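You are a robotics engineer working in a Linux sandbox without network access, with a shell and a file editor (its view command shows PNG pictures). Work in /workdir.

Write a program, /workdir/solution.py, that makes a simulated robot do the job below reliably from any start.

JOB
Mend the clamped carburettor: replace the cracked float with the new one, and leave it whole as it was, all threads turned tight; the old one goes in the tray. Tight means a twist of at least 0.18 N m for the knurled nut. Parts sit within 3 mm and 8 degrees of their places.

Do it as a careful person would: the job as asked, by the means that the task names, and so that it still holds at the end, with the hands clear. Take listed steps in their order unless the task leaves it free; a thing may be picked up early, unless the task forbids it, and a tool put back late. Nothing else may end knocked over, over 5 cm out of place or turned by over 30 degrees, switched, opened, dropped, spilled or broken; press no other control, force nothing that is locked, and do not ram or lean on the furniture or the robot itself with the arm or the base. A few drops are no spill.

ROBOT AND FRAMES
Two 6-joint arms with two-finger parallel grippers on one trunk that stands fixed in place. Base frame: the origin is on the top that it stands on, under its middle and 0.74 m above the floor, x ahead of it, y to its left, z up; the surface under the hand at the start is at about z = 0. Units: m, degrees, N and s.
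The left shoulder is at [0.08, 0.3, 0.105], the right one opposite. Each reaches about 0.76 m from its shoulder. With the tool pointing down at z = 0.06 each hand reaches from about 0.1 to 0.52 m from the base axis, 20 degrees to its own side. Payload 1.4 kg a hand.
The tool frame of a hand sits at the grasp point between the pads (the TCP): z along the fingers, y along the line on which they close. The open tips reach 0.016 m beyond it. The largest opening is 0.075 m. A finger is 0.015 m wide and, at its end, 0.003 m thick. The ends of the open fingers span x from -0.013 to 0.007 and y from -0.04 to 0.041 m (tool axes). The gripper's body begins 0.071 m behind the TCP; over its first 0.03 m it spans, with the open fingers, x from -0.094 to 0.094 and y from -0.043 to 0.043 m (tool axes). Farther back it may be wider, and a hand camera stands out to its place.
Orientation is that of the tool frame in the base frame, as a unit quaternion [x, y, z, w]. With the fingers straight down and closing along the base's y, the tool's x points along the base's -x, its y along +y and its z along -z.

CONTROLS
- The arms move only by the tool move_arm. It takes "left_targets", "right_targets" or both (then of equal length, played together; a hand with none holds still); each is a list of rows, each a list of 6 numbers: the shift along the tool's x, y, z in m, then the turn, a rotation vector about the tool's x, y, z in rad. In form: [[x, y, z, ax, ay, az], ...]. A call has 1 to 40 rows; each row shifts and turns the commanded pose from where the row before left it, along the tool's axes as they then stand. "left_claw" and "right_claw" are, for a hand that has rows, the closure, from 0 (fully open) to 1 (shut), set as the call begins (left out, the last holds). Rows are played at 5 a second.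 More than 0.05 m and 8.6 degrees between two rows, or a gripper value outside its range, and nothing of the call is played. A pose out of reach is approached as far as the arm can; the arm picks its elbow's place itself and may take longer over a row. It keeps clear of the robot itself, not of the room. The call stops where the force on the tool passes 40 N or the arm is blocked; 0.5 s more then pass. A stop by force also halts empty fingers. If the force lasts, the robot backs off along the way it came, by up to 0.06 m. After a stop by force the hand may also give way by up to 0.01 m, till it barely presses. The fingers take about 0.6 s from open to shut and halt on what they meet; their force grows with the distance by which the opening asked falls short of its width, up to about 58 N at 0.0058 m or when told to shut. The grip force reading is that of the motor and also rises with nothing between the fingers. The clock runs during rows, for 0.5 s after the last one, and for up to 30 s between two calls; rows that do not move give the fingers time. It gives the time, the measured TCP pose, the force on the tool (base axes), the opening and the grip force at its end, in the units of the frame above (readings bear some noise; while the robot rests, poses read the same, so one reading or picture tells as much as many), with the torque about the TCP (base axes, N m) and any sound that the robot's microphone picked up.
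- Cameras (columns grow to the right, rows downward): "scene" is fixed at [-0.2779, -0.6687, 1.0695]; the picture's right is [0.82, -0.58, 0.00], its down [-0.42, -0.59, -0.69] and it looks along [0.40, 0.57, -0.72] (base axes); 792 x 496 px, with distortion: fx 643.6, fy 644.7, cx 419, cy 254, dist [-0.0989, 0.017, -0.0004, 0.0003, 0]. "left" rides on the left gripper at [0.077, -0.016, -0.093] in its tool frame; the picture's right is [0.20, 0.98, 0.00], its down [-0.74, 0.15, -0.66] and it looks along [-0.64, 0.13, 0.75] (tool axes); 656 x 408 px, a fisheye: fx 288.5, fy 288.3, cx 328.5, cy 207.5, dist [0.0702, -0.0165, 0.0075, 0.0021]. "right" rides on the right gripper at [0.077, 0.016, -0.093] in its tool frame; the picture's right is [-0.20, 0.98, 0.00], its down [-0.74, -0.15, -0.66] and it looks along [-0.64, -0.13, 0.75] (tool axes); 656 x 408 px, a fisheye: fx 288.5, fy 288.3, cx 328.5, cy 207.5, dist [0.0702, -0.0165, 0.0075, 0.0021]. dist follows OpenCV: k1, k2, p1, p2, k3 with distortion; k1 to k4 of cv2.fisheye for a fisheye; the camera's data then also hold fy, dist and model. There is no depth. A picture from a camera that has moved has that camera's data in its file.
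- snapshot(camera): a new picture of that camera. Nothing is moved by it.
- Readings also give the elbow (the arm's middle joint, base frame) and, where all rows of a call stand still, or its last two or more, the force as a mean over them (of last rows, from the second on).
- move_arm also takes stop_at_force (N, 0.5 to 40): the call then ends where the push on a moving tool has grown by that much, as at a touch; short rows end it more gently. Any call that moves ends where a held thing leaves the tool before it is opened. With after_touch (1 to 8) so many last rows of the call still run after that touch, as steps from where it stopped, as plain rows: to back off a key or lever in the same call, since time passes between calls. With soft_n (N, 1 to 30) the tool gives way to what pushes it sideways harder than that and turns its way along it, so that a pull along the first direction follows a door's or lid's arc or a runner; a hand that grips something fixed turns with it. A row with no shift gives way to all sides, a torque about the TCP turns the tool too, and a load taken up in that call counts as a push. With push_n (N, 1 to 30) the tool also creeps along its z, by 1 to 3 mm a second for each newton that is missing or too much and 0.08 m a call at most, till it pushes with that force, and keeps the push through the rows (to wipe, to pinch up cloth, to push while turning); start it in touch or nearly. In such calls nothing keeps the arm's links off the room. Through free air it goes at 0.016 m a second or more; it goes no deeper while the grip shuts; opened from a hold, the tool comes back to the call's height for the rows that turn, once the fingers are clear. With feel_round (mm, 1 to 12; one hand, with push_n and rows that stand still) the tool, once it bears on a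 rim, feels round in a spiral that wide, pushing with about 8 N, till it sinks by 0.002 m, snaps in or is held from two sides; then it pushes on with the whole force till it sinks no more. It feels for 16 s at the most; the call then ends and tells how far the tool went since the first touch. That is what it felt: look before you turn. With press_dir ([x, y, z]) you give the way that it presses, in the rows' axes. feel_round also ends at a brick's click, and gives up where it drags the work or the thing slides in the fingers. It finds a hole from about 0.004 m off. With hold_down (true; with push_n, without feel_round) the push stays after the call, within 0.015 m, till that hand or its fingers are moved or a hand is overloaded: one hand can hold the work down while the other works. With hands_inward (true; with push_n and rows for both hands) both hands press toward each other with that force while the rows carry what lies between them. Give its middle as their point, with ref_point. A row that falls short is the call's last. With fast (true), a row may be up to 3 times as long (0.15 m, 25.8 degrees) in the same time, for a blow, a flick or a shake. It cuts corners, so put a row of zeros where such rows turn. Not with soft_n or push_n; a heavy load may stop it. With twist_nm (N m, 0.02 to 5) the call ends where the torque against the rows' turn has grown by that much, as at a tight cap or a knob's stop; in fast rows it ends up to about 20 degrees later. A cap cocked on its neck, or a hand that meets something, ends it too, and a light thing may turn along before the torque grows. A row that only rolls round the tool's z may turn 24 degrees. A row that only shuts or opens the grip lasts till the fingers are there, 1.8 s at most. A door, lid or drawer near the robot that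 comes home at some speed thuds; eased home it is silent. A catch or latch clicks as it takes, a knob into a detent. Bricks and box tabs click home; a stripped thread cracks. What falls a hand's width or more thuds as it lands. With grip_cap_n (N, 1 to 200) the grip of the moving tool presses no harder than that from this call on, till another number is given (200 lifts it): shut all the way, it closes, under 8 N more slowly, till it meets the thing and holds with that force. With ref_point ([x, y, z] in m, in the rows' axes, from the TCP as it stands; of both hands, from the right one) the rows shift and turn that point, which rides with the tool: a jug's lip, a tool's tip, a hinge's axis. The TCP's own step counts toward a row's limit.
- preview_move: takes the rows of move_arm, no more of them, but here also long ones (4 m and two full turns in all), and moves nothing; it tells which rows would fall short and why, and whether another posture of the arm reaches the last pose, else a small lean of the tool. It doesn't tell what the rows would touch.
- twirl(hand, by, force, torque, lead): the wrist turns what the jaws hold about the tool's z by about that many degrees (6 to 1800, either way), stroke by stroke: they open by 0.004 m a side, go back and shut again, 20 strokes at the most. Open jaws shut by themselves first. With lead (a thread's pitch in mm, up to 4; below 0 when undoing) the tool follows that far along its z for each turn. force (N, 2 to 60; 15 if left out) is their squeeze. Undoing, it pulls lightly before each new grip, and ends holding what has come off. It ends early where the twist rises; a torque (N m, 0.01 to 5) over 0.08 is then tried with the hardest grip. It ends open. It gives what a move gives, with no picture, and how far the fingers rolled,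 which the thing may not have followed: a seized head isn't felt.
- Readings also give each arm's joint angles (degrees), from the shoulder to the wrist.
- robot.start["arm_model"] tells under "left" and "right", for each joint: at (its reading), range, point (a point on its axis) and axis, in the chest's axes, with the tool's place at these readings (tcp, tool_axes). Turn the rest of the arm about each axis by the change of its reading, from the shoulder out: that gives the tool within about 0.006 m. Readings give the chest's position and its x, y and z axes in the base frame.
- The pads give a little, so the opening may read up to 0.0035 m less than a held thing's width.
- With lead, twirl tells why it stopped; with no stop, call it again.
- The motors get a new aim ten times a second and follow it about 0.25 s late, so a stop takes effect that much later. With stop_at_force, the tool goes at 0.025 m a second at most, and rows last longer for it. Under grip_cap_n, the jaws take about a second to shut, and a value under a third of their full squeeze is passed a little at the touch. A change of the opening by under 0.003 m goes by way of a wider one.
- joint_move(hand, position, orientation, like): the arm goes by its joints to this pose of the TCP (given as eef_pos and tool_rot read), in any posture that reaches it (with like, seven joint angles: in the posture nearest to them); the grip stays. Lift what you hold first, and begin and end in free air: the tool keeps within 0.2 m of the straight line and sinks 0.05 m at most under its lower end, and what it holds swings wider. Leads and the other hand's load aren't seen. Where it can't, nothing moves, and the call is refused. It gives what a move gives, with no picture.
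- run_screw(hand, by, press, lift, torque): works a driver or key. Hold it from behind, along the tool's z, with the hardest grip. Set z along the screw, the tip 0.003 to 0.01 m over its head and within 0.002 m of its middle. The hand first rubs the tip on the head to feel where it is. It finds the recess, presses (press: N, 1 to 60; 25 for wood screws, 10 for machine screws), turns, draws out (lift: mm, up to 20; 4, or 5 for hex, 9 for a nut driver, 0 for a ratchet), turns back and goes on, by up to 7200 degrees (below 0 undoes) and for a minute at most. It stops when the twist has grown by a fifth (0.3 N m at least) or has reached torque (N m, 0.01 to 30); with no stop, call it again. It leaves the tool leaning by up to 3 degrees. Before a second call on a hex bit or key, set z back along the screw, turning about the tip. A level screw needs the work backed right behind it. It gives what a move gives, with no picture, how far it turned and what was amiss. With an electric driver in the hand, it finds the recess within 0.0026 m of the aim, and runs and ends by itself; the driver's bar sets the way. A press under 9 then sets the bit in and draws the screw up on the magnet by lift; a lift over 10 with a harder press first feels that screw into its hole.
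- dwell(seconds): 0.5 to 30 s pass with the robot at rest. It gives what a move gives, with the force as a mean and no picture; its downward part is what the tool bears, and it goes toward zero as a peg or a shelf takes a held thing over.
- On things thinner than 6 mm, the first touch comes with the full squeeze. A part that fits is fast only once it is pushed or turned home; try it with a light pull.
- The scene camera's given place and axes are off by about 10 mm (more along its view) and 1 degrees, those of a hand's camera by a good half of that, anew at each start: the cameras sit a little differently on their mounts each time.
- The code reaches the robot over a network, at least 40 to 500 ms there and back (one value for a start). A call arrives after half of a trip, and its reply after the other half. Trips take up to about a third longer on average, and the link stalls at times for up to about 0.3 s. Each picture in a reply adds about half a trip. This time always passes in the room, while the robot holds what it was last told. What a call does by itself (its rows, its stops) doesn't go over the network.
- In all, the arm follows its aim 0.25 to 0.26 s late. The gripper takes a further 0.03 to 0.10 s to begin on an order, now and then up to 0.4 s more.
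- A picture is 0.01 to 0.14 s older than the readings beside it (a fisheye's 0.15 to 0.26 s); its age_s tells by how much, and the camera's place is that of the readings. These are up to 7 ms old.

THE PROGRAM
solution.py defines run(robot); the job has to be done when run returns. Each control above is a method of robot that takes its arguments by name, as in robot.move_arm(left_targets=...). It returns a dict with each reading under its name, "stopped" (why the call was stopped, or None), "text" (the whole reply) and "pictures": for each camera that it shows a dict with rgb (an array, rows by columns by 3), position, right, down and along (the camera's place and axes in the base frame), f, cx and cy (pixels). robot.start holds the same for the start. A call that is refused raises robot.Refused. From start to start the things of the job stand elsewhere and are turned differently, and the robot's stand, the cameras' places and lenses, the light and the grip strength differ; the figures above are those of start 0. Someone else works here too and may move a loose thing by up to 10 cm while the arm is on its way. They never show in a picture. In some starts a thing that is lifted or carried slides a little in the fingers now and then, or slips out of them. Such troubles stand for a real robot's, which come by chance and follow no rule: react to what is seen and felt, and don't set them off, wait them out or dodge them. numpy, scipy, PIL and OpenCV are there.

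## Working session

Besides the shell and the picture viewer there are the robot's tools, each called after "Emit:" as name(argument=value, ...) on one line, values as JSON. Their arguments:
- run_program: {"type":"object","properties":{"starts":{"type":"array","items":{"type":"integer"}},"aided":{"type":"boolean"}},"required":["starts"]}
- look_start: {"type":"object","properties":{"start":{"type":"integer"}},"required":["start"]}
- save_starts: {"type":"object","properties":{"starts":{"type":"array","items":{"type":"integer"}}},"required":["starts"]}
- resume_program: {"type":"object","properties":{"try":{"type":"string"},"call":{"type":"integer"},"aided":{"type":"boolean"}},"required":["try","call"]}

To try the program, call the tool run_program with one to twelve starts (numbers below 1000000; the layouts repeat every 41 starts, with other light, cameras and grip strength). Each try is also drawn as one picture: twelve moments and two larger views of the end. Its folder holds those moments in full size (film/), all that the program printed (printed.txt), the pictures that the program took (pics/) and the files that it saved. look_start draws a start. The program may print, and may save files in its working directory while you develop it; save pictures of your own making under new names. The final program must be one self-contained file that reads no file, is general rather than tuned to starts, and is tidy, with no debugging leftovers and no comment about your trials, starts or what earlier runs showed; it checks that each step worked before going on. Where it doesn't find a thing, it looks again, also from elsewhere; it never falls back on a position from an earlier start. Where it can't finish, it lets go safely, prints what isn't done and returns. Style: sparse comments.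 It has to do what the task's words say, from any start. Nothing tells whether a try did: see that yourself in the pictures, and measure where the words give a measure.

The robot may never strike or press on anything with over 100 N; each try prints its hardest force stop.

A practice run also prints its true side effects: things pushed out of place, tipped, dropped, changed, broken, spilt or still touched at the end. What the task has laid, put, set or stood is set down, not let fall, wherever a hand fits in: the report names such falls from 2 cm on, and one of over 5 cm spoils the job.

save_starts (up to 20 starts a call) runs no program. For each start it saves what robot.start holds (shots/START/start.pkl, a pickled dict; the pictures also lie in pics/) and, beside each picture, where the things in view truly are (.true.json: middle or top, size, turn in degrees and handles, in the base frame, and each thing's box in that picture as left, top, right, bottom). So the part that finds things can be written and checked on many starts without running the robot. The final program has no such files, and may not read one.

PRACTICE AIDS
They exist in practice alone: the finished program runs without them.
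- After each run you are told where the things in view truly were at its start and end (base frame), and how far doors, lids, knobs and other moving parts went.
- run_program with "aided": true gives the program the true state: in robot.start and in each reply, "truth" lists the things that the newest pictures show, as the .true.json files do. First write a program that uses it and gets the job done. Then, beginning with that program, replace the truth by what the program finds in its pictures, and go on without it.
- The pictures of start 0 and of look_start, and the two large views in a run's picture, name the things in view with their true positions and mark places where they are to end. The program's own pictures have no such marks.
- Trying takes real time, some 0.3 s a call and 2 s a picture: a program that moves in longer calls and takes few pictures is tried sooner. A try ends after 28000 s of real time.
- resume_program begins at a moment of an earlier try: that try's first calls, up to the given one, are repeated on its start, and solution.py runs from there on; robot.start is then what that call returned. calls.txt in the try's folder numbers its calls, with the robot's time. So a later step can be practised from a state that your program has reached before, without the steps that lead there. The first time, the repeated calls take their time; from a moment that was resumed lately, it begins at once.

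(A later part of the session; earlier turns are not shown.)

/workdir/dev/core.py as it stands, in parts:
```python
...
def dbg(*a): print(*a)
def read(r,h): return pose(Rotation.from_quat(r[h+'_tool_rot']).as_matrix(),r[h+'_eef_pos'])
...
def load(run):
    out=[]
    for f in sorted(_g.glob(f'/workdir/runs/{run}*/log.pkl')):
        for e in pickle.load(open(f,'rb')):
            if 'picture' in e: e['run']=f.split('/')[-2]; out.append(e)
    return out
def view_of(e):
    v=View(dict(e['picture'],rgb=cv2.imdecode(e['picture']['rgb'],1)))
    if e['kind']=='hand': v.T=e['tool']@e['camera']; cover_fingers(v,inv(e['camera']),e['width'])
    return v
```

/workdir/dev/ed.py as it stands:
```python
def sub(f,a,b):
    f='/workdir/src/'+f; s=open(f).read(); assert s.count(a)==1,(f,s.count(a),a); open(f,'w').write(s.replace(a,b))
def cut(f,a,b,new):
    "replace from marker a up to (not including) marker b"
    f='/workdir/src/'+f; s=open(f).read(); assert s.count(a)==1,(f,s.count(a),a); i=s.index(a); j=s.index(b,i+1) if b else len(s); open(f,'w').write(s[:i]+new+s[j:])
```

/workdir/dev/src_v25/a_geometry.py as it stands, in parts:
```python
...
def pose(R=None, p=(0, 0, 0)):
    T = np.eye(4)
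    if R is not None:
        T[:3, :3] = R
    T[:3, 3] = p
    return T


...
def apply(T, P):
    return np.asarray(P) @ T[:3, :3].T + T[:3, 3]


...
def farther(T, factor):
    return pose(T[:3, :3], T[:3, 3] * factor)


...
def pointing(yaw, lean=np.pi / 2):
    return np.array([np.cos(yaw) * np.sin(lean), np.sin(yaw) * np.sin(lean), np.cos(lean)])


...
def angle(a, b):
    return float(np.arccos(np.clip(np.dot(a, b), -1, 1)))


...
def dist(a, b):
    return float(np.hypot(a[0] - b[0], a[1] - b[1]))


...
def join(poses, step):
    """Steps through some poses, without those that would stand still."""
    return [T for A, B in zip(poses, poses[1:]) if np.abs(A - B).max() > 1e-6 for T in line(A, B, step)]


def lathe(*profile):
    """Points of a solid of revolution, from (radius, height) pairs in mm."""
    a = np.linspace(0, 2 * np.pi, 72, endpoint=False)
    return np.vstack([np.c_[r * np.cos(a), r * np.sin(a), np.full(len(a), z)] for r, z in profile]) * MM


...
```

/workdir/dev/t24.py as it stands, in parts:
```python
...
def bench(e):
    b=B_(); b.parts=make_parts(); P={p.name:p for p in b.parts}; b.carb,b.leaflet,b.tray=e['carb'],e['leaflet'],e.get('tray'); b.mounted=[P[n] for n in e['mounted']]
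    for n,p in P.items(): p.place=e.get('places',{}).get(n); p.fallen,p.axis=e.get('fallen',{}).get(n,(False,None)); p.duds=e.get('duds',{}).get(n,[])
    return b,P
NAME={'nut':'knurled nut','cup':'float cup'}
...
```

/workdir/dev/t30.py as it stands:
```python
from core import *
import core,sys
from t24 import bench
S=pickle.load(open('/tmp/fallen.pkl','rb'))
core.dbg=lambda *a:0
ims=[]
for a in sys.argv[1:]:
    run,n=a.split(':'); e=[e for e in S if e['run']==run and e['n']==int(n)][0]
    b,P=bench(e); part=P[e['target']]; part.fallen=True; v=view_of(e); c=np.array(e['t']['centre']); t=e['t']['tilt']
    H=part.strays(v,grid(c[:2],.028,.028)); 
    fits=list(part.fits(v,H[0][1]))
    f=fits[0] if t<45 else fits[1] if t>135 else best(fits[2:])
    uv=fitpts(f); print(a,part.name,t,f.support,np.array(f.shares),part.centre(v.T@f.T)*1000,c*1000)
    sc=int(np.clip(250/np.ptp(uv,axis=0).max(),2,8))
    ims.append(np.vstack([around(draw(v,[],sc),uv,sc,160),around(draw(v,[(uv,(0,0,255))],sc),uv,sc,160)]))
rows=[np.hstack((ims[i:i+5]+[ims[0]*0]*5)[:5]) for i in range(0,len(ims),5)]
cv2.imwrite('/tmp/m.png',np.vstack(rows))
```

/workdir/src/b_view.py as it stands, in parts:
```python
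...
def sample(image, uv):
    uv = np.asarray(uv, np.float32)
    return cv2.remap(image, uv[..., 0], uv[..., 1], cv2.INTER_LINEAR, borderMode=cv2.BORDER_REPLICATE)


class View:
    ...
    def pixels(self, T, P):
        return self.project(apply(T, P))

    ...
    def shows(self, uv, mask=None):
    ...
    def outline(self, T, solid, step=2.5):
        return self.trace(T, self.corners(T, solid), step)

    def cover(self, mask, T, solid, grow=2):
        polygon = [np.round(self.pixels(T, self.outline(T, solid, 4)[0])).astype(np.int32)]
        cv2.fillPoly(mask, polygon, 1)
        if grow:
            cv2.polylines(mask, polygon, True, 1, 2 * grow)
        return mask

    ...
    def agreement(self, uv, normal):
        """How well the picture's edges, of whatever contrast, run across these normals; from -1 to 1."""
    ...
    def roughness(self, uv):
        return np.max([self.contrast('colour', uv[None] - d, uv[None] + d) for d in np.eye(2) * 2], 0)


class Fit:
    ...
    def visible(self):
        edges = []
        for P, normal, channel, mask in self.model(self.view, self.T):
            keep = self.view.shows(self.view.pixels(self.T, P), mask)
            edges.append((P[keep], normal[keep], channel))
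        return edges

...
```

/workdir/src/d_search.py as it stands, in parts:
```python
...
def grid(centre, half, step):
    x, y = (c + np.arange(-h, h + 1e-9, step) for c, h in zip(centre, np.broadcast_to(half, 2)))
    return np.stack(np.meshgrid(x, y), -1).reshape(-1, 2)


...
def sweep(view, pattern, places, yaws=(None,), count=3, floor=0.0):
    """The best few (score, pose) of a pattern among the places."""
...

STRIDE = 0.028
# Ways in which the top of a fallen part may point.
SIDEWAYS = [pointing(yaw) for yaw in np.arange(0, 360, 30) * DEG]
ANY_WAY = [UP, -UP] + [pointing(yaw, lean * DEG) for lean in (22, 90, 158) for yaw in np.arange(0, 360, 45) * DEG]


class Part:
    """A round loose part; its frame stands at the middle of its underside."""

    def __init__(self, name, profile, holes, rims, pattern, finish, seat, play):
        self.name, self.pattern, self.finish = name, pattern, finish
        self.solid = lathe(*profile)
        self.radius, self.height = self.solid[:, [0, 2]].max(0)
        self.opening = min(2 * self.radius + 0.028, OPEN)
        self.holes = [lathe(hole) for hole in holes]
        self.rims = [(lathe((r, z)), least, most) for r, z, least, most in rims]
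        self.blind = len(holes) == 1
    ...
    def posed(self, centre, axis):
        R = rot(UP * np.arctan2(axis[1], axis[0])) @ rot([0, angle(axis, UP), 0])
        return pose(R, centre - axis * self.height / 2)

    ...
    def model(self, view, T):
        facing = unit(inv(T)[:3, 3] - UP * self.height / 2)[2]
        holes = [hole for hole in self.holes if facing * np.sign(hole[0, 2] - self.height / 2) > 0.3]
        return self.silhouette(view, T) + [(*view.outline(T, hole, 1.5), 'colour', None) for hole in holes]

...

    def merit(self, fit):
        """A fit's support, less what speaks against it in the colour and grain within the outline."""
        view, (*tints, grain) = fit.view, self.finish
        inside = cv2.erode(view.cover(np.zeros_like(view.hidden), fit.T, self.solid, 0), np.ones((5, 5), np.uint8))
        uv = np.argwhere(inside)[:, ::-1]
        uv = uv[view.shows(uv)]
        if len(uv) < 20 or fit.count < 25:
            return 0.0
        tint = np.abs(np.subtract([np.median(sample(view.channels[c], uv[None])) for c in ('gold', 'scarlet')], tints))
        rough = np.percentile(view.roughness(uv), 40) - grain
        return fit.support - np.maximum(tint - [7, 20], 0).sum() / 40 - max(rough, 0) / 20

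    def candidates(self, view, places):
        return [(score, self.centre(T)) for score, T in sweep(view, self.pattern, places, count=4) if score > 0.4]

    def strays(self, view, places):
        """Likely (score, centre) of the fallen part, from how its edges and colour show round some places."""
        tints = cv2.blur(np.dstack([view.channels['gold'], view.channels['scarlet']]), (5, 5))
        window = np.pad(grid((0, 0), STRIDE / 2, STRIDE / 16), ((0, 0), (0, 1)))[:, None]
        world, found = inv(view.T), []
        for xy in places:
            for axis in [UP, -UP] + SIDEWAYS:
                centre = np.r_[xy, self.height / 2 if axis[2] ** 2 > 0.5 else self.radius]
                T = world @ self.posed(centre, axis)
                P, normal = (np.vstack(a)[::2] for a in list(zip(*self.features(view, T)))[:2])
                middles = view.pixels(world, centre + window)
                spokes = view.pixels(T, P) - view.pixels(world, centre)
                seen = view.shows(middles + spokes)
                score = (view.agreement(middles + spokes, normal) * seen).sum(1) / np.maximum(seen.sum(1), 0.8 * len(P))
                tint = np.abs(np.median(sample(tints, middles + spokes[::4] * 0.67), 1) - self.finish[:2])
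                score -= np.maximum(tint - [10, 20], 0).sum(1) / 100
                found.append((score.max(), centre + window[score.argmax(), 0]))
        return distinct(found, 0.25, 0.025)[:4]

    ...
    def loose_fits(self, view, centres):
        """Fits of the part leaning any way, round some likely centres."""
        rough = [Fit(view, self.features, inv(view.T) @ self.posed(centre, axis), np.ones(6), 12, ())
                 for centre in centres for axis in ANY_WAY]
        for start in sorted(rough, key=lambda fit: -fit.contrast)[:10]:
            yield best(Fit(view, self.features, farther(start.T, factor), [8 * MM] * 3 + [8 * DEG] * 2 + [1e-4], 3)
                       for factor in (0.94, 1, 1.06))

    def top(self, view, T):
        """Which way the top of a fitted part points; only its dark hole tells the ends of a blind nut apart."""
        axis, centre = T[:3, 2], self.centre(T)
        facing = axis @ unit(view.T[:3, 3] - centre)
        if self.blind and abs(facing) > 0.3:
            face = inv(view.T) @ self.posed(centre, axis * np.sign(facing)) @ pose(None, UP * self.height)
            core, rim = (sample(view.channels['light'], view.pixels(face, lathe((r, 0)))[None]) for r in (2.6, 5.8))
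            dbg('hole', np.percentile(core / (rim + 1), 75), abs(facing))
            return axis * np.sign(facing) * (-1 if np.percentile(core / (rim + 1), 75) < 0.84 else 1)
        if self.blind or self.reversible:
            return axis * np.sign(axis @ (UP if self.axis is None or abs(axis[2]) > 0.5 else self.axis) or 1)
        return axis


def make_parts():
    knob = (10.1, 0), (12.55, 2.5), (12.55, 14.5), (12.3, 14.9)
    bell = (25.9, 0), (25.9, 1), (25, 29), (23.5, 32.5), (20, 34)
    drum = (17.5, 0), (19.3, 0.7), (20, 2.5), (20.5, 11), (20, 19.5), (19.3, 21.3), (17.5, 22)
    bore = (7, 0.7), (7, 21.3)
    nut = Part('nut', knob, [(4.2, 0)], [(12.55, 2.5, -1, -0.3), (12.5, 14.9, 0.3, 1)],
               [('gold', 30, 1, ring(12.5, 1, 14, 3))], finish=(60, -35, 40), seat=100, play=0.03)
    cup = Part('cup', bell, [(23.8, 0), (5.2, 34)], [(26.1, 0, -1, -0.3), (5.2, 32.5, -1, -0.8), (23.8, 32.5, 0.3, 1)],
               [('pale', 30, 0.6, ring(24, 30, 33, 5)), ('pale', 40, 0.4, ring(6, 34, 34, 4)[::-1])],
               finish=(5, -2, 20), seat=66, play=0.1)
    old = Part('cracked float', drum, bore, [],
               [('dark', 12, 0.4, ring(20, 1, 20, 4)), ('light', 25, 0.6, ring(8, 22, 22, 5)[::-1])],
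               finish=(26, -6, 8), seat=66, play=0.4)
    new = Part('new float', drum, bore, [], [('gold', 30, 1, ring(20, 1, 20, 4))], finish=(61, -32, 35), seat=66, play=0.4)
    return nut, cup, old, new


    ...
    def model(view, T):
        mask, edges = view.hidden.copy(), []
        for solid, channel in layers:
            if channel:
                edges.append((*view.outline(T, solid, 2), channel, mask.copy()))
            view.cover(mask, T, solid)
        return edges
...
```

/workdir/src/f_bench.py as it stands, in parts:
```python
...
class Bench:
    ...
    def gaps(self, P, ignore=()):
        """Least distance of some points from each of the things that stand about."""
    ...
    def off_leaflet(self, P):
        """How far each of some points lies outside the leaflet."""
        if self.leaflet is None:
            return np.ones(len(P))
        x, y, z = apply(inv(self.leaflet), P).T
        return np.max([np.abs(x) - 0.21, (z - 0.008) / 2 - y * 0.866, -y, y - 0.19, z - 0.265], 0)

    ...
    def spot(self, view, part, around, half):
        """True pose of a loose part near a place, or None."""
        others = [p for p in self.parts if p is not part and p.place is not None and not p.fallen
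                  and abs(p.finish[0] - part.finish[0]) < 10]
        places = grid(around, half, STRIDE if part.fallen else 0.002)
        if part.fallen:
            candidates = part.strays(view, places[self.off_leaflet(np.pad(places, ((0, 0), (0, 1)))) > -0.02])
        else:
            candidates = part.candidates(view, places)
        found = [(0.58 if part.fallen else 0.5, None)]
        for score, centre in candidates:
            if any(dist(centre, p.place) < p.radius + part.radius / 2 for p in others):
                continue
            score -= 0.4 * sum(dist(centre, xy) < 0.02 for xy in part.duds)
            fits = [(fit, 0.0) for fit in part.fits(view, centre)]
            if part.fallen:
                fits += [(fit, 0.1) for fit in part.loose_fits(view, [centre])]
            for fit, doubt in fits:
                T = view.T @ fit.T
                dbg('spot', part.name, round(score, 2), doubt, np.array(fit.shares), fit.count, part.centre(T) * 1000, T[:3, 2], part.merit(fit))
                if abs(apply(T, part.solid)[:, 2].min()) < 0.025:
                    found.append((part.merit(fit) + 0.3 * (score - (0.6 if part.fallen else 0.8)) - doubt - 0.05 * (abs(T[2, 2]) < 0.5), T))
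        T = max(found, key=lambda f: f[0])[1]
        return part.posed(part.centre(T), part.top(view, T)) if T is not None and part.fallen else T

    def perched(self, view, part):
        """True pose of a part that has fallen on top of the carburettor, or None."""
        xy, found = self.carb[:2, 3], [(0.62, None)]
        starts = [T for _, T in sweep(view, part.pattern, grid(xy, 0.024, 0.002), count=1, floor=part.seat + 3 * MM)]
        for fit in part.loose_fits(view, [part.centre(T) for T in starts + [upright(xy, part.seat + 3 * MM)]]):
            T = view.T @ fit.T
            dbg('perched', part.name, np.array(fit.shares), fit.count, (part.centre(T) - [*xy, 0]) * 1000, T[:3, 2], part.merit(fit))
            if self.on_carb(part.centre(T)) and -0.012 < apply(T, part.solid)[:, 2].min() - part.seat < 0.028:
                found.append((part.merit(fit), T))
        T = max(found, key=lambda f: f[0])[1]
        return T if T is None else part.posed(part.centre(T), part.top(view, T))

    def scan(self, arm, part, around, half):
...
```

```bash
cd /workdir/dev; cat > t34.py <<'E'
import pickle,numpy as np,sys,collections
np.set_printoptions(precision=2,suppress=True,linewidth=170)
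R=pickle.load(open('/tmp/R3.pkl','rb'))
def q(f): return (f['merit']+np.mean(f['ags'] or 0))/2 if f['merit'] else 0
def true(r,f): return np.hypot(*(f['centre']-r['c'])[:2])<.03
def tilt(f): return np.degrees(np.arccos(np.clip(f['top'][2],-1,1)))
def right(r,f):
    d=abs(tilt(f)-r['t']); d=min(d,abs(180-tilt(f)-r['t'])) if 'float' in r['part'] else d
    return true(r,f) and d<14
if __name__=='__main__':
  for part in ('nut','cup','float'):
    rows=[r for r in R if part in r['part'] and r['known']]
    pos=[(max([q(f) for f in r['fits'] if right(r,f) and not f['loose']] or [0]),max([q(f) for f in r['fits'] if right(r,f) and f['loose']] or [0]),max([q(f) for f in r['fits'] if true(r,f) and not right(r,f) and f['loose']] or [0]),r) for r in rows if r['vis']>.6 and r['inside']]
    print(part,len(pos),'right stable',np.percentile([p[0] for p in pos],[5,25,50,75]),'wrong loose - right stable',np.percentile([p[2]-p[0] for p in pos],[50,75,90,95]))
    print('  lowest',' '.join('%s:%d T%d %.2f/%.2f/%.2f'%(p[3]['run'][-2:],p[3]['n'],p[3]['t'],*p[:3]) for p in sorted(pos,key=lambda p:p[0])[:9]))
    for loose in (0,1):
        neg=[(max([f for f in r['fits'] if not true(r,f) and f['loose']==loose and abs(f['z'])<.025],key=q,default=None),r) for r in rows]; neg=[n for n in neg if n[0]]
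        print('  false loose',loose,' | '.join('%s:%d %.2f s%.2f T%d %s gap %d vis %.1f'%(r['run'][-2:],r['n'],q(f),f['score'],tilt(f),(f['centre']*1000).round().astype(int).tolist(),f['gap']*1000,f['count']/f['full']) for f,r in sorted(neg,key=lambda n:-q(n[0]))[:7]))
E
while pgrep -f t33.py >/dev/null; do sleep 5; done; cat /tmp/t33.log; python t34.py
```

```text
208
nut 65 right stable [0.08 0.7  0.78 0.85] wrong loose - right stable [-0.12  0.06  0.1   0.12]
  lowest 61:103 T0 0.00/0.00/0.42 61:105 T0 0.00/0.00/0.00 61:139 T0 0.00/0.00/0.00 61:141 T0 0.07/0.00/0.32 61:137 T0 0.10/0.00/0.44 46:161 T90 0.62/0.66/0.42 44:79 T90 0.65/0.65/0.46 44:108 T0 0.66/0.66/0.56 44:77 T90 0.66/0.60/0.40
  false loose 0 61:172 0.80 s0.35 T89 [188, 50, 19] gap -23 vis 0.4 | 61:181 0.71 s0.34 T90 [187, 55, 25] gap -24 vis 0.4 | 61:134 0.69 s0.35 T90 [191, 48, 13] gap -21 vis 0.4 | 42:162 0.65 s0.49 T89 [325, 146, 19] gap -15 vis 0.7 | 61:158 0.63 s0.30 T89 [178, 83, 8] gap -19 vis 0.5 | 59:136 0.63 s0.36 T90 [189, 38, 19] gap -29 vis 0.4 | 41:69 0.63 s0.47 T90 [361, 113, 13] gap -11 vis 0.5
  false loose 1 61:172 0.86 s0.35 T85 [192, 35, 0] gap -24 vis 0.9 | 61:181 0.68 s0.32 T94 [171, 81, 14] gap -26 vis 0.5 | 61:105 0.65 s0.28 T94 [126, 31, 15] gap -23 vis 0.3 | 61:158 0.65 s0.30 T87 [178, 84, 12] gap -19 vis 0.5 | 61:208 0.64 s0.41 T88 [117, 30, 22] gap -15 vis 0.5 | 42:162 0.64 s0.49 T86 [332, 143, 35] gap -13 vis 0.8 | 62:104 0.64 s0.42 T77 [262, 56, 26] gap -13 vis 0.6
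cup 51 right stable [0.   0.72 0.77 0.82] wrong loose - right stable [-0.19 -0.13  0.62  0.66]
  lowest 35:67 T164 0.00/0.43/0.77 35:71 T164 0.00/0.00/0.69 35:75 T164 0.00/0.85/0.62 35:77 T164 0.00/0.82/0.67 35:91 T164 0.00/0.90/0.64 35:98 T164 0.00/0.82/0.64 43:148 T180 0.00/0.00/0.00 43:132 T180 0.64/0.68/0.60 57:78 T90 0.69/0.69/0.43
  false loose 0 41:102 0.86 s0.31 T90 [307, 470, 31] gap -15 vis 0.2 | 53:116 0.65 s0.42 T89 [341, 376, 14] gap -36 vis 0.6 | 57:104 0.65 s0.46 T89 [307, 148, 34] gap -52 vis 1.0 | 41:118 0.63 s0.46 T89 [379, 166, 35] gap -43 vis 0.5 | 53:128 0.62 s0.40 T89 [332, 374, 24] gap -23 vis 0.6 | 57:80 0.62 s0.61 T89 [308, 145, 29] gap -55 vis 1.0 | 53:118 0.62 s0.39 T90 [337, 371, 18] gap -30 vis 0.5
  false loose 1 41:102 0.88 s0.31 T92 [304, 466, 37] gap -9 vis 0.2 | 41:113 0.69 s0.29 T96 [90, 12, 26] gap -9 vis 0.4 | 41:118 0.67 s0.46 T74 [390, 166, 24] gap -51 vis 0.6 | 53:116 0.66 s0.42 T88 [340, 376, 15] gap -35 vis 0.6 | 53:118 0.64 s0.39 T90 [341, 373, 13] gap -37 vis 0.6 | 57:108 0.64 s0.38 T20 [332, 131, 9] gap -76 vis 1.0 | 57:88 0.64 s0.46 T18 [331, 130, 8] gap -74 vis 1.0
float 11 right stable [0.52 0.71 0.73 0.8 ] wrong loose - right stable [-0.07  0.06  0.1   0.12]
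  lowest 42:102 T0 0.37/0.00/0.43 50:87 T0 0.68/0.69/0.60 42:100 T0 0.70/0.83/0.81 61:181 T180 0.71/0.00/0.76 61:195 T180 0.72/0.75/0.74 61:193 T180 0.73/0.00/0.87 61:183 T180 0.78/0.80/0.55 61:204 T180 0.79/0.80/0.60 61:197 T180 0.81/0.82/0.00
  false loose 0 61:204 0.74 s0.35 T89 [171, 82, 28] gap -29 vis 0.5 | 61:193 0.72 s0.32 T89 [170, 83, 33] gap -29 vis 0.4 | 61:181 0.69 s0.26 T89 [170, 75, 21] gap -33 vis 0.2 | 42:100 0.65 s0.55 T89 [235, 78, 35] gap -20 vis 0.9 | 61:208 0.60 s0.53 T87 [89, 85, 25] gap -7 vis 0.8 | 61:206 0.43 s0.40 T89 [122, 97, 34] gap -14 vis 0.7 | 50:85 0.35 s0.37 T89 [230, -267, 23] gap -8 vis 0.8
  false loose 1 61:181 0.82 s0.26 T73 [172, 75, 19] gap -36 vis 0.4 | 61:193 0.80 s0.32 T78 [171, 88, 40] gap -28 vis 0.4 | 61:204 0.74 s0.35 T88 [178, 70, 7] gap -29 vis 0.5 | 42:100 0.68 s0.53 T85 [220, 103, 40] gap -2 vis 0.9 | 61:208 0.61 s0.53 T86 [89, 84, 24] gap -8 vis 0.8 | 61:206 0.42 s0.25 T79 [152, 119, 41] gap -7 vis 0.5 | 50:85 0.40 s0.37 T80 [226, -267, 39] gap -3 vis 0.7
```

```bash
cd /workdir/dev; cat > t35.py <<'E'
from t34 import *
import itertools
def pick(r,a,side,loose,thr,vis0,near):
    best=(thr,None)
    for f in r['fits']:
        if abs(f['z'])>.025 or (f['loose'] and f['gap']>near): continue
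        if f['centre'][0]>.29 and f['centre'][1]>.05 and f['gap']<-.035: continue
        s=q(f)-max(0,vis0-f['count']/f['full'])*.5+a*(f['score']-.6)-side*(abs(f['T'][2,2])<.5)-loose*f['loose']
        if s>best[0]: best=(s,f)
    return best
def verdict(r,f): return ('miss' if r['vis']>.6 and r['inside'] else 'none') if f is None else 'FALSE' if not true(r,f) else 'ok' if right(r,f) else 'pose'
out=[]
for p in itertools.product((0,.15,.3),(0,.04),(.08,.12,.16),(.56,.6,.64),(.7,),(0,1)):
    c=collections.Counter(verdict(r,pick(r,*p)[1]) for r in R); out.append((c['FALSE']*1.5+c['pose']+c['miss'],p,dict(c)))
out.sort(key=lambda o:o[0])
for o in out[:10]: print(o)
p=eval(sys.argv[1]) if len(sys.argv)>1 else out[0][1]
for r in R:
    s,f=pick(r,*p); v=verdict(r,f)
    if v not in('ok','none'): print(v,r['run'],r['n'],r['part'],'T',r['t'],'%.2f'%s,f and (int(tilt(f)),f['loose'],(f['centre']*1000).round(),f['gap'].round(3)))
r=[r for r in R if r['n']==102 and '42' in r['run']][0]
for f in r['fits'][:3]: print(f['support'],f['merit'],f['ags'],f['score'])
E
python t35.py
```

```text
(13.5, (0, 0, 0.08, 0.64, 0.7, 0), {'ok': 120, 'miss': 8, 'none': 75, 'FALSE': 1, 'pose': 4})
(13.5, (0, 0, 0.12, 0.64, 0.7, 0), {'ok': 120, 'miss': 8, 'none': 75, 'FALSE': 1, 'pose': 4})
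(13.5, (0, 0, 0.16, 0.64, 0.7, 0), {'ok': 120, 'miss': 8, 'none': 75, 'FALSE': 1, 'pose': 4})
(13.5, (0, 0, 0.16, 0.64, 0.7, 1), {'ok': 120, 'miss': 8, 'none': 75, 'FALSE': 1, 'pose': 4})
(13.5, (0, 0.04, 0.08, 0.6, 0.7, 0), {'ok': 120, 'miss': 8, 'none': 75, 'FALSE': 1, 'pose': 4})
(13.5, (0, 0.04, 0.12, 0.6, 0.7, 0), {'ok': 120, 'miss': 8, 'none': 75, 'FALSE': 1, 'pose': 4})
(13.5, (0, 0.04, 0.16, 0.6, 0.7, 0), {'ok': 120, 'miss': 8, 'none': 75, 'FALSE': 1, 'pose': 4})
(13.5, (0, 0.04, 0.16, 0.6, 0.7, 1), {'ok': 120, 'miss': 8, 'none': 75, 'FALSE': 1, 'pose': 4})
(14.0, (0.15, 0, 0.08, 0.6, 0.7, 0), {'ok': 121, 'miss': 7, 'none': 74, 'FALSE': 2, 'pose': 4})
(14.0, (0.15, 0, 0.12, 0.6, 0.7, 0), {'ok': 121, 'miss': 7, 'none': 74, 'FALSE': 2, 'pose': 4})
miss 022_start61 103 nut T 0 0.64 None
miss 022_start61 105 nut T 0 0.64 None
miss 022_start61 137 nut T 0 0.64 None
miss 022_start61 139 nut T 0 0.64 None
miss 022_start61 141 nut T 0 0.64 None
FALSE 022_start61 172 nut T 0 0.78 (85, 1, array([192.,  35.,   0.]), np.float64(-0.025))
miss 023_start42 102 new float T 0 0.64 None
miss 023_start46 161 nut T 90 0.64 None
pose 024_start50 175 nut T 180 0.71 (1, 0, array([155.,  80.,  10.]), np.float64(0.102))
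pose 024_start50 203 nut T 180 0.75 (1, 0, array([166.,  76.,   9.]), np.float64(0.11))
pose 025_start35 67 cup T 164 0.69 (95, 1, array([172.,  96.,  35.]), np.float64(-0.009))
pose 025_start35 71 cup T 164 0.68 (91, 0, array([173.,  95.,  34.]), np.float64(-0.009))
miss 025_start43 148 cup T 180 0.64 None
0.4161490683229814 0.4161490683229814 [np.float64(0.46868385377715793), np.float64(0.17270355452077166)] 0.42018828703154804
0.40372670807453415 0.40372670807453415 [np.float64(0.46938472817174076), np.float64(0.16962807612950936)] 0.42018828703154804
0.42 0.42 [np.float64(0.2657260857700464)] 0.42018828703154804
```

```bash
cd /workdir/dev; sed -i 's/^core.dbg=lambda \*a:0$/core.dbg=lambda *a: a[0]=="hole" and print(*a)/' t30.py; sed -i 's/    uv=fitpts(f); print/    part.top(v,v.T@f.T); uv=fitpts(f); print/' t30.py; python t30.py 024_start50:175 024_start50:203 024_start50:161 023_start46:65 023_start46:161 023_start44:62 023_start46:79 024_start50:173 024_start50:231 025_start43:148; python - <<'E'
import pickle,numpy as np
R=pickle.load(open('/tmp/R3.pkl','rb'))
for r in R:
    if (r['run'],r['n']) in [('024_start50',175),('024_start50',203),('023_start46',161)]:
        print(r['n'],[(round(f['merit'],2),np.round(f['ags'],2).tolist(),int(f['T'][2,2].round()),int(f['top'][2].round())) for f in r['fits'][:4]])
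E
```

```text
hole 0.36884773 0.4364037635269565
024_start50:175 nut 180 0.6728395061728395 [0.73 0.7  0.6 ] [157.    85.02   8.97] [153.  87.   8.]
hole 0.35500562 0.4541935738404374
024_start50:203 nut 180 0.6666666666666666 [0.64 0.52 0.74] [167.4   78.22   9.85] [163.  83.   8.]
hole 0.12070626 0.98797682801695
024_start50:161 nut 180 0.7596153846153846 [0.79 0.   1.  ] [193.57 -33.13  15.21] [191. -25.   8.]
hole 0.3488736 0.6835825871979812
023_start46:65 nut 180 0.8203592814371258 [0.8  0.36 1.  ] [292.16 -98.57   6.11] [297. -93.   8.]
023_start46:161 nut 90 0.7076923076923077 [0.71] [ 201.49 -426.48    8.62] [ 209. -420.   13.]
hole 0.7099646 0.8609152818834407
023_start44:62 nut 180 0.7905759162303665 [0.87 0.04 0.92] [201.51 403.82   9.18] [206. 405.   8.]
hole 0.10809401 0.9860634131970133
023_start46:79 nut 180 0.8092783505154639 [0.79 0.29 1.  ] [ 200.09 -422.87   17.28] [ 208. -422.    8.]
hole 0.31535065 0.8509177029558647
024_start50:173 nut 180 0.9416666666666667 [0.91 0.83 1.  ] [156.27  77.59  15.39] [153.  87.   8.]
hole 1.0122343 0.8740158126305905
024_start50:231 nut 0 0.9418604651162791 [0.91 0.97] [158.05  78.85  12.44] [154.  85.   8.]
025_start43:148 cup 180 0.9571428571428572 [0.87 1.   1.  ] [302.24 238.7   15.34] [303. 227.  17.]
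161 [(np.float64(0.46), [0.36, 0.38], 1, 1), (np.float64(0.46), [0.35, 0.1, 0.38], -1, 1), (np.float64(0.51), [0.55], 0, 0), (np.float64(0.68), [0.57], 0, 0)]
175 [(np.float64(0.75), [0.57, 0.77], 1, 1), (np.float64(0.67), [0.54, 0.72, 0.73], -1, -1), (np.float64(0.52), [0.44, 0.18], 0, 0), (np.float64(0.49), [0.3], 0, 0)]
203 [(np.float64(0.79), [0.59, 0.81], 1, 1), (np.float64(0.67), [0.58, 0.72, 0.79], -1, -1), (np.float64(0.59), [0.41, 0.28], 0, 0), (np.float64(0.7), [0.29], 0, 0)]
```

View /tmp/m.png

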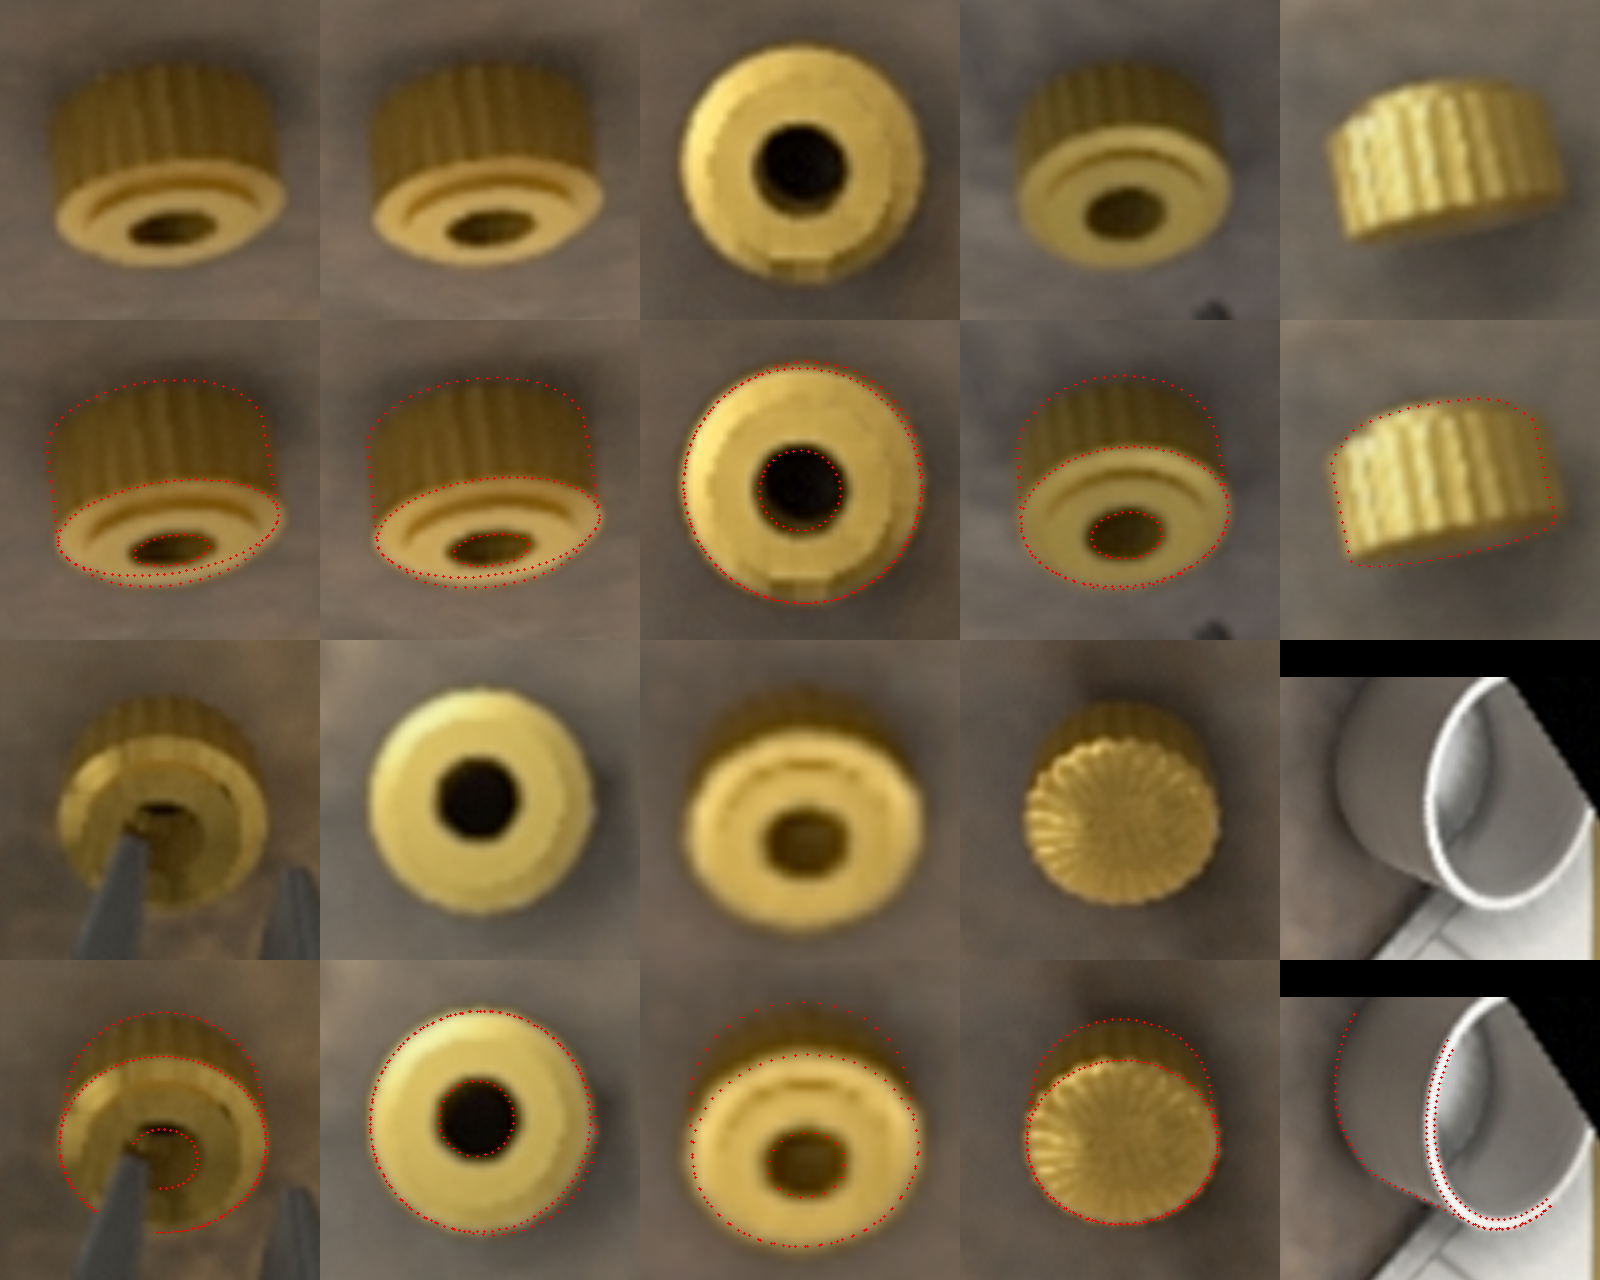

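```bash
cd /workdir/dev; python - <<'E'
from ed import *
sub('d_search.py',"[(4.2, 0)], [(12.55, 2.5, -1, -0.3)","[(4.75, 0)], [(12.55, 1.8, -1, -0.3)")
cut('d_search.py','    def merit(self, fit):','    def candidates','''    def merit(self, fit):
        """How well a fit's edges show, less what speaks against it in the colour and grain within the outline."""
        view, (*tints, grain) = fit.view, self.finish
        inside = cv2.erode(view.cover(np.zeros_like(view.hidden), fit.T, self.solid, 0), np.ones((5, 5), np.uint8))
        uv = np.argwhere(inside)[:, ::-1]
        uv = uv[view.shows(uv)]
        edges = [(view.pixels(fit.T, P)[None], normal) for P, normal, _ in fit.visible() if len(P)]
        if len(uv) < 20 or fit.count < 25 or not edges:
            return 0.0
        shown = (fit.support + np.mean([view.agreement(*edge).mean() for edge in edges])) / 2
        tint = np.abs(np.subtract([np.median(sample(view.channels[c], uv[None])) for c in ('gold', 'scarlet')], tints))
        rough = np.percentile(view.roughness(uv), 40) - grain
        hidden = 0.7 - fit.count / sum(len(edge[0]) for edge in fit.model(view, fit.T))
        return shown - np.maximum(tint - [7, 20], 0).sum() / 60 - max(rough, 0) / 30 - max(hidden, 0) / 2

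''')
sub('d_search.py','''        return [(score, self.centre(T)) for score, T in sweep(view, self.pattern, places, count=4) if score > 0.4]

    def strays(self, view, places):''','''        """Likely (score, centre) of the part standing at some places."""
        return [(score, self.centre(T)) for score, T in sweep(view, self.pattern, places, count=4) if score > 0.4]

    def strays(self, view, places, stride):''')
sub('d_search.py','grid((0, 0), STRIDE / 2, STRIDE / 16)','grid((0, 0), stride / 2, stride / 16)')
sub('d_search.py','STRIDE = 0.028\n','')
sub('d_search.py','''ANY_WAY = [UP, -UP] + [pointing(yaw, lean * DEG) for lean in (22, 90, 158) for yaw in np.arange(0, 360, 45) * DEG]''',
'''ANY_WAY = [UP, -UP] + [pointing(yaw, lean * DEG) for lean in (16, 34, 90, 146, 164) for yaw in np.arange(0, 360, 45) * DEG]''')
cut('d_search.py','''        rough = [Fit(view, self.features''','''            yield best(Fit(view, self.features, farther''','''        rough = [Fit(view, self.features, inv(view.T) @ self.posed(centre, axis), LOOSE, 12, (4,))
                 for centre in centres for axis in ANY_WAY]
        for start in sorted(rough, key=lambda fit: -fit.support)[:8]:
''')
sub('d_search.py','''farther(start.T, factor), [8 * MM] * 3 + [8 * DEG] * 2 + [1e-4], 3)
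                       for factor in (0.94, 1, 1.06))''','''farther(start.T, factor), LOOSE, 3) for factor in (0.94, 1, 1.06))''')
sub('d_search.py','''

class Part:''','''
LOOSE = [8 * MM] * 3 + [8 * DEG] * 2 + [1e-4]


class Part:'''[0:0]+'''
LOOSE = [8 * MM] * 3 + [8 * DEG] * 2 + [1e-4]


class Part:''')
cut('d_search.py','''            face = inv(view.T) @ self.posed''','''        if self.blind or self.reversible''','''            face = inv(view.T) @ self.posed(centre, axis * np.sign(facing)) @ pose(None, UP * self.height)
            core, rim = (sample(view.channels['light'], view.pixels(face, [lathe((r, z)) for z in (-1.5, 0, 1.5)]))
                         for r in (2.8, 6.5))
            darkness = np.percentile(core / (rim + 1), 75, axis=1).min()
            dbg('hole', darkness, abs(facing))
            return axis * np.sign(facing) * (-1 if darkness < 0.8 else 1)
''')
cut('f_bench.py','''        places = grid(around, half, STRIDE''','''    def perched''','''        if part.fallen:
            stride = min(half / 2, 0.028)
            places = grid(around, half - stride / 2, stride)
            places = places[self.off_leaflet(np.pad(places, ((0, 0), (0, 1)))) > -stride]
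            candidates = part.strays(view, places, stride)
        else:
            candidates = part.candidates(view, grid(around, half, 0.002))
        found = [(0.58 if part.fallen else 0.54, None)]
        for score, centre in candidates:
            if any(dist(centre, p.place) < p.radius + part.radius / 2 for p in others):
                continue
            prior = 0.2 * (score - 0.6) - 0.12 * sum(dist(centre, xy) < 0.02 for xy in part.duds)
            fits = [(prior, fit) for fit in part.fits(view, centre)]
            if part.fallen and self.gaps(centre[None] * [1, 1, 0], [part, *self.arms]).min() < part.radius + 0.01:
                fits += [(prior - 0.12, fit) for fit in part.loose_fits(view, [centre])]
            for bonus, fit in fits:
                T = view.T @ fit.T
                P = apply(T, part.solid)
                dbg('spot', part.name, round(score, 2), bonus, np.array(fit.shares), fit.count, part.centre(T) * 1000, T[:3, 2], part.merit(fit))
                if abs(P[:, 2].min()) < 0.025 and self.off_leaflet(P).min() > -0.025:
                    found.append((part.merit(fit) + bonus - 0.04 * (abs(T[2, 2]) < 0.5), T))
        T = max(found, key=lambda f: f[0])[1]
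        dbg('spotted', part.name, max(f[0] for f in found), T is not None and part.centre(T) * 1000)
        return part.posed(part.centre(T), part.top(view, T)) if T is not None and part.fallen else T

''')
s=open('../src/d_search.py').read().replace('\n\n\nLOOSE','\nLOOSE'); open('../src/d_search.py','w').write(s)
E
sed -n '/^# Ways/,/^class Part/p' ../src/d_search.py
cat > t29.py <<'E'
from core import *
import core,sys,time,collections
from t24 import bench,NAME
from multiprocessing import Pool
# t29.py fallen|perched|plain [filters]: replay of scan on logged pictures
def job(e):
    t=e['t']; c=np.array(t['centre']); b,P=bench(e); b.arms=[]; part=P[e['target']]; part.fallen=e['mode']!='plain'; part.duds=[]; v=view_of(e)
    vis=v.shows(v.pixels(inv(v.T),c+lathe((part.radius*1000,0)))).mean()
    log=[]; core.dbg=lambda *a: log.append(a)
    class A: tool=e['tool']; look=lambda:v
    close=e['tool'][2,3]<.11 and dist(c,e['tool'][:3,3])<.06
    t0=time.time()
    if e['mode']=='plain': T=b.scan(A,part,e['around'],e['half']); close=e['half']<.05
    else: T=b.scan(A,part,c[:2]+[.004,-.003] if close else e['tool'][:2,3],.03 if close else .18)
    val=[a[2] for a in log if a[0]=='spotted'] or [max([a[-1] for a in log if a[0]=='perched'] or [0])]
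    return dict(run=e['run'],n=e['n'],part=part.name,tilt=t['tilt'],vis=vis,close=close,inside=np.abs(c[:2]-e['tool'][:2,3]).max()<(.19 if c[2]<.05 else .05),T=T,err=T is not None and dist(part.centre(T),c),got=T is not None and angle(T[:3,2],UP)/DEG,
        val=val[0],time=time.time()-t0,log=log,c=c,dz=T is not None and (part.centre(T)[2]-c[2])*1000)
def show(r):
    d=abs(r['got']-r['tilt']); d=min(d,abs(180-r['got']-r['tilt'])) if 'float' in r['part'] else d
    verdict=('miss' if r['inside'] and r['vis']>.6 else 'none') if r['T'] is None else 'FALSE' if r['err']>.035 else 'pose' if d>14 else 'ok'
    return verdict,'%s %s:%d %s T%d got %d vis %.2f %s val %.2f %.0fs'%(verdict,r['run'],r['n'],r['part'],r['tilt'],r['got'],r['vis'],'close' if r['close'] else '',r['val'],r['time'])
if __name__=='__main__':
    mode=sys.argv[1]; seen=set(); E=[]
    if mode=='plain':
        S=[]
        for e in sum([load(r) for r in sys.argv[2:]],[]):
            if e['kind']=='hand' and e['caller']=='scan' and e.get('half') and not e['fallen'][e['part']][0]:
                t=[t for t in e['truth'] if t['name']==NAME.get(e['part'],e['part'])]
                if t: S.append(dict(e,target=e['part'],t=t[0]))
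    else: S=[e for e in pickle.load(open('/tmp/fallen.pkl','rb')) if len(sys.argv)<3 or any(a in '%s:%d:'%(e['run'],e['n']) for a in sys.argv[2:])]
    for e in S:
        c=np.array(e['t']['centre']); key=(e['run'],e['target'],tuple((c*200).round()),tuple((e['tool'][:3,3]*30).round()))
        if key in seen or (c[2]>.05)!=(mode=='perched') or (mode=='perched' and dist(c,e['tool'][:3,3])>.06) or dist(c,e['tool'][:3,3])>.3 and len(E)%3: continue
        seen.add(key); E.append(dict(e,mode=mode))
    print(mode,len(E),flush=True)
    R=Pool(2).map(job,E,1); pickle.dump(R,open(f'/tmp/R_{mode}.pkl','wb'))
    print(collections.Counter(show(r)[0] for r in R),'ok values',np.percentile([r['val'] for r in R if show(r)[0]=='ok'],[0,5,25,50]),'time',np.percentile([r['time'] for r in R],[50,100]))
    for r in R:
        if show(r)[0] not in('ok','none'): print(show(r)[1])
E
export OMP_NUM_THREADS=1 OPENBLAS_NUM_THREADS=1; python t29.py plain 024 025; python t29.py perched
```

```text
# Ways in which the top of a fallen part may point.
SIDEWAYS = [pointing(yaw) for yaw in np.arange(0, 360, 30) * DEG]
ANY_WAY = [UP, -UP] + [pointing(yaw, lean * DEG) for lean in (16, 34, 90, 146, 164) for yaw in np.arange(0, 360, 45) * DEG]

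LOOSE = [8 * MM] * 3 + [8 * DEG] * 2 + [1e-4]


class Part:
plain 109
Counter({'ok': 101, 'FALSE': 7, 'miss': 1}) ok values [0.72 0.76 0.83 0.86] time [0.14 0.38]
FALSE 024_start51:14 new float T0 got 0 vis 1.00  val 0.81 0s
FALSE 024_start51:128 new float T0 got 0 vis 1.00  val 0.86 0s
FALSE 024_start51:130 new float T0 got 0 vis 0.78 close val 0.79 0s
FALSE 024_start51:150 cup T0 got 0 vis 1.00  val 0.86 0s
FALSE 024_start51:152 cup T0 got 2 vis 0.86 close val 0.86 0s
FALSE 024_start51:171 nut T0 got 0 vis 1.00 close val 0.84 0s
miss 025_start56:93 new float T0 got 0 vis 1.00 close val 0.54 0s
FALSE 025_start58:131 nut T0 got 0 vis 1.00 close val 0.82 0s
perched 20
Counter({'ok': 15, 'miss': 2, 'FALSE': 2, 'pose': 1}) ok values [0.62 0.63 0.64 0.67] time [0.82 6.5 ]
pose 023_start43:58 nut T20 got 34 vis 1.00  val 0.78 1s
miss 023_start43:89 nut T20 got 0 vis 0.88 close val 0.58 2s
miss 024_start48:124 cracked float T0 got 0 vis 1.00  val 0.58 6s
FALSE 024_start51:79 cup T0 got 5 vis 1.00  val 0.75 1s
FALSE 024_start51:92 cup T13 got 13 vis 0.90  val 0.63 1s
```

```bash
cd /workdir/dev; python - <<'E'
import pickle,numpy as np
np.set_printoptions(precision=3,suppress=True)
for m in('plain','perched'):
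  for r in pickle.load(open(f'/tmp/R_{m}.pkl','rb')):
    if r['T'] is not None and r['err']>.035: print(r['run'],r['n'],r['part'],r['T'][:3,3],r['c'])
R=pickle.load(open('/tmp/R_plain.pkl','rb'))
for p in('nut','cup','new float'): print(p,np.percentile([r['dz'] for r in R if r['part']==p and r['close'] and r['T'] is not None],[0,25,50,75,100]))
E
grep -m3 -E '\] carb \[|sight' ../runs/024_start51/dbg.txt; grep -m1 truth ../runs/024_start51/dbg.txt; python - <<'E'
from ed import *
sub('f_bench.py','[(0.62, None)]','[(0.55, None)]')
sub('d_search.py','45) * DEG]\n\nLOOSE','45) * DEG]\nLOOSE')
E
export OMP_NUM_THREADS=1 OPENBLAS_NUM_THREADS=1; timeout 560 python t29.py fallen
```

```text
024_start51 14 new float [0.205 0.193 0.011] [0.246 0.175 0.011]
024_start51 128 new float [ 0.208  0.199 -0.012] [0.246 0.175 0.011]
024_start51 130 new float [ 0.209  0.203 -0.016] [0.246 0.175 0.011]
024_start51 150 cup [ 0.204  0.374 -0.015] [0.244 0.382 0.017]
024_start51 152 cup [ 0.206  0.366 -0.018] [0.244 0.382 0.017]
024_start51 171 nut [ 0.092  0.12  -0.012] [0.115 0.089 0.008]
025_start58 131 nut [0.115 0.01  0.015] [0.108 0.049 0.008]
024_start51 79 cup [0.208 0.039 0.066] [0.232 0.007 0.083]
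024_start51 92 cup [0.205 0.034 0.076] [0.231 0.008 0.091]
nut [-12.898  -1.139   0.807   4.631  13.982]
cup [-18.     -6.777  -4.832  -2.742   9.067]
new float [-16.127  -3.89   -2.668   7.826  23.888]
[12 25] carb [0.21 0.04] 132.465 [-0.    0.47 -3.13 11.69 -0.31  0.12]
[16 36] sight left moved [-1.71  6.88 -8.76] offsets [ 1.67 -5.97  6.48  3.39  2.95  1.38]
[59 143] sight left moved [ 8.97  4.91 -2.9 ] offsets [-1.   -6.35  7.84  1.86  1.63 -1.01]
[5 12]   truth new[246, 175, 0] float[232, 8, 66] tray[185, -180, 0]
fallen 160
Counter({'ok': 121, 'none': 31, 'miss': 7, 'pose': 1}) ok values [0.6  0.64 0.71 0.79] time [ 5.73 12.82]
miss 022_start61:103 nut T0 got 0 vis 1.00  val 0.58 6s
miss 022_start61:105 nut T0 got 0 vis 1.00  val 0.58 5s
miss 022_start61:137 nut T0 got 0 vis 1.00  val 0.58 7s
miss 022_start61:139 nut T0 got 0 vis 0.69  val 0.58 6s
miss 022_start61:141 nut T0 got 0 vis 1.00  val 0.58 6s
miss 023_start44:79 nut T90 got 0 vis 0.93 close val 0.58 1s
miss 025_start43:148 cup T180 got 0 vis 0.71  val 0.58 13s
pose 025_start59:152 nut T180 got 0 vis 1.00 close val 0.69 1s
```

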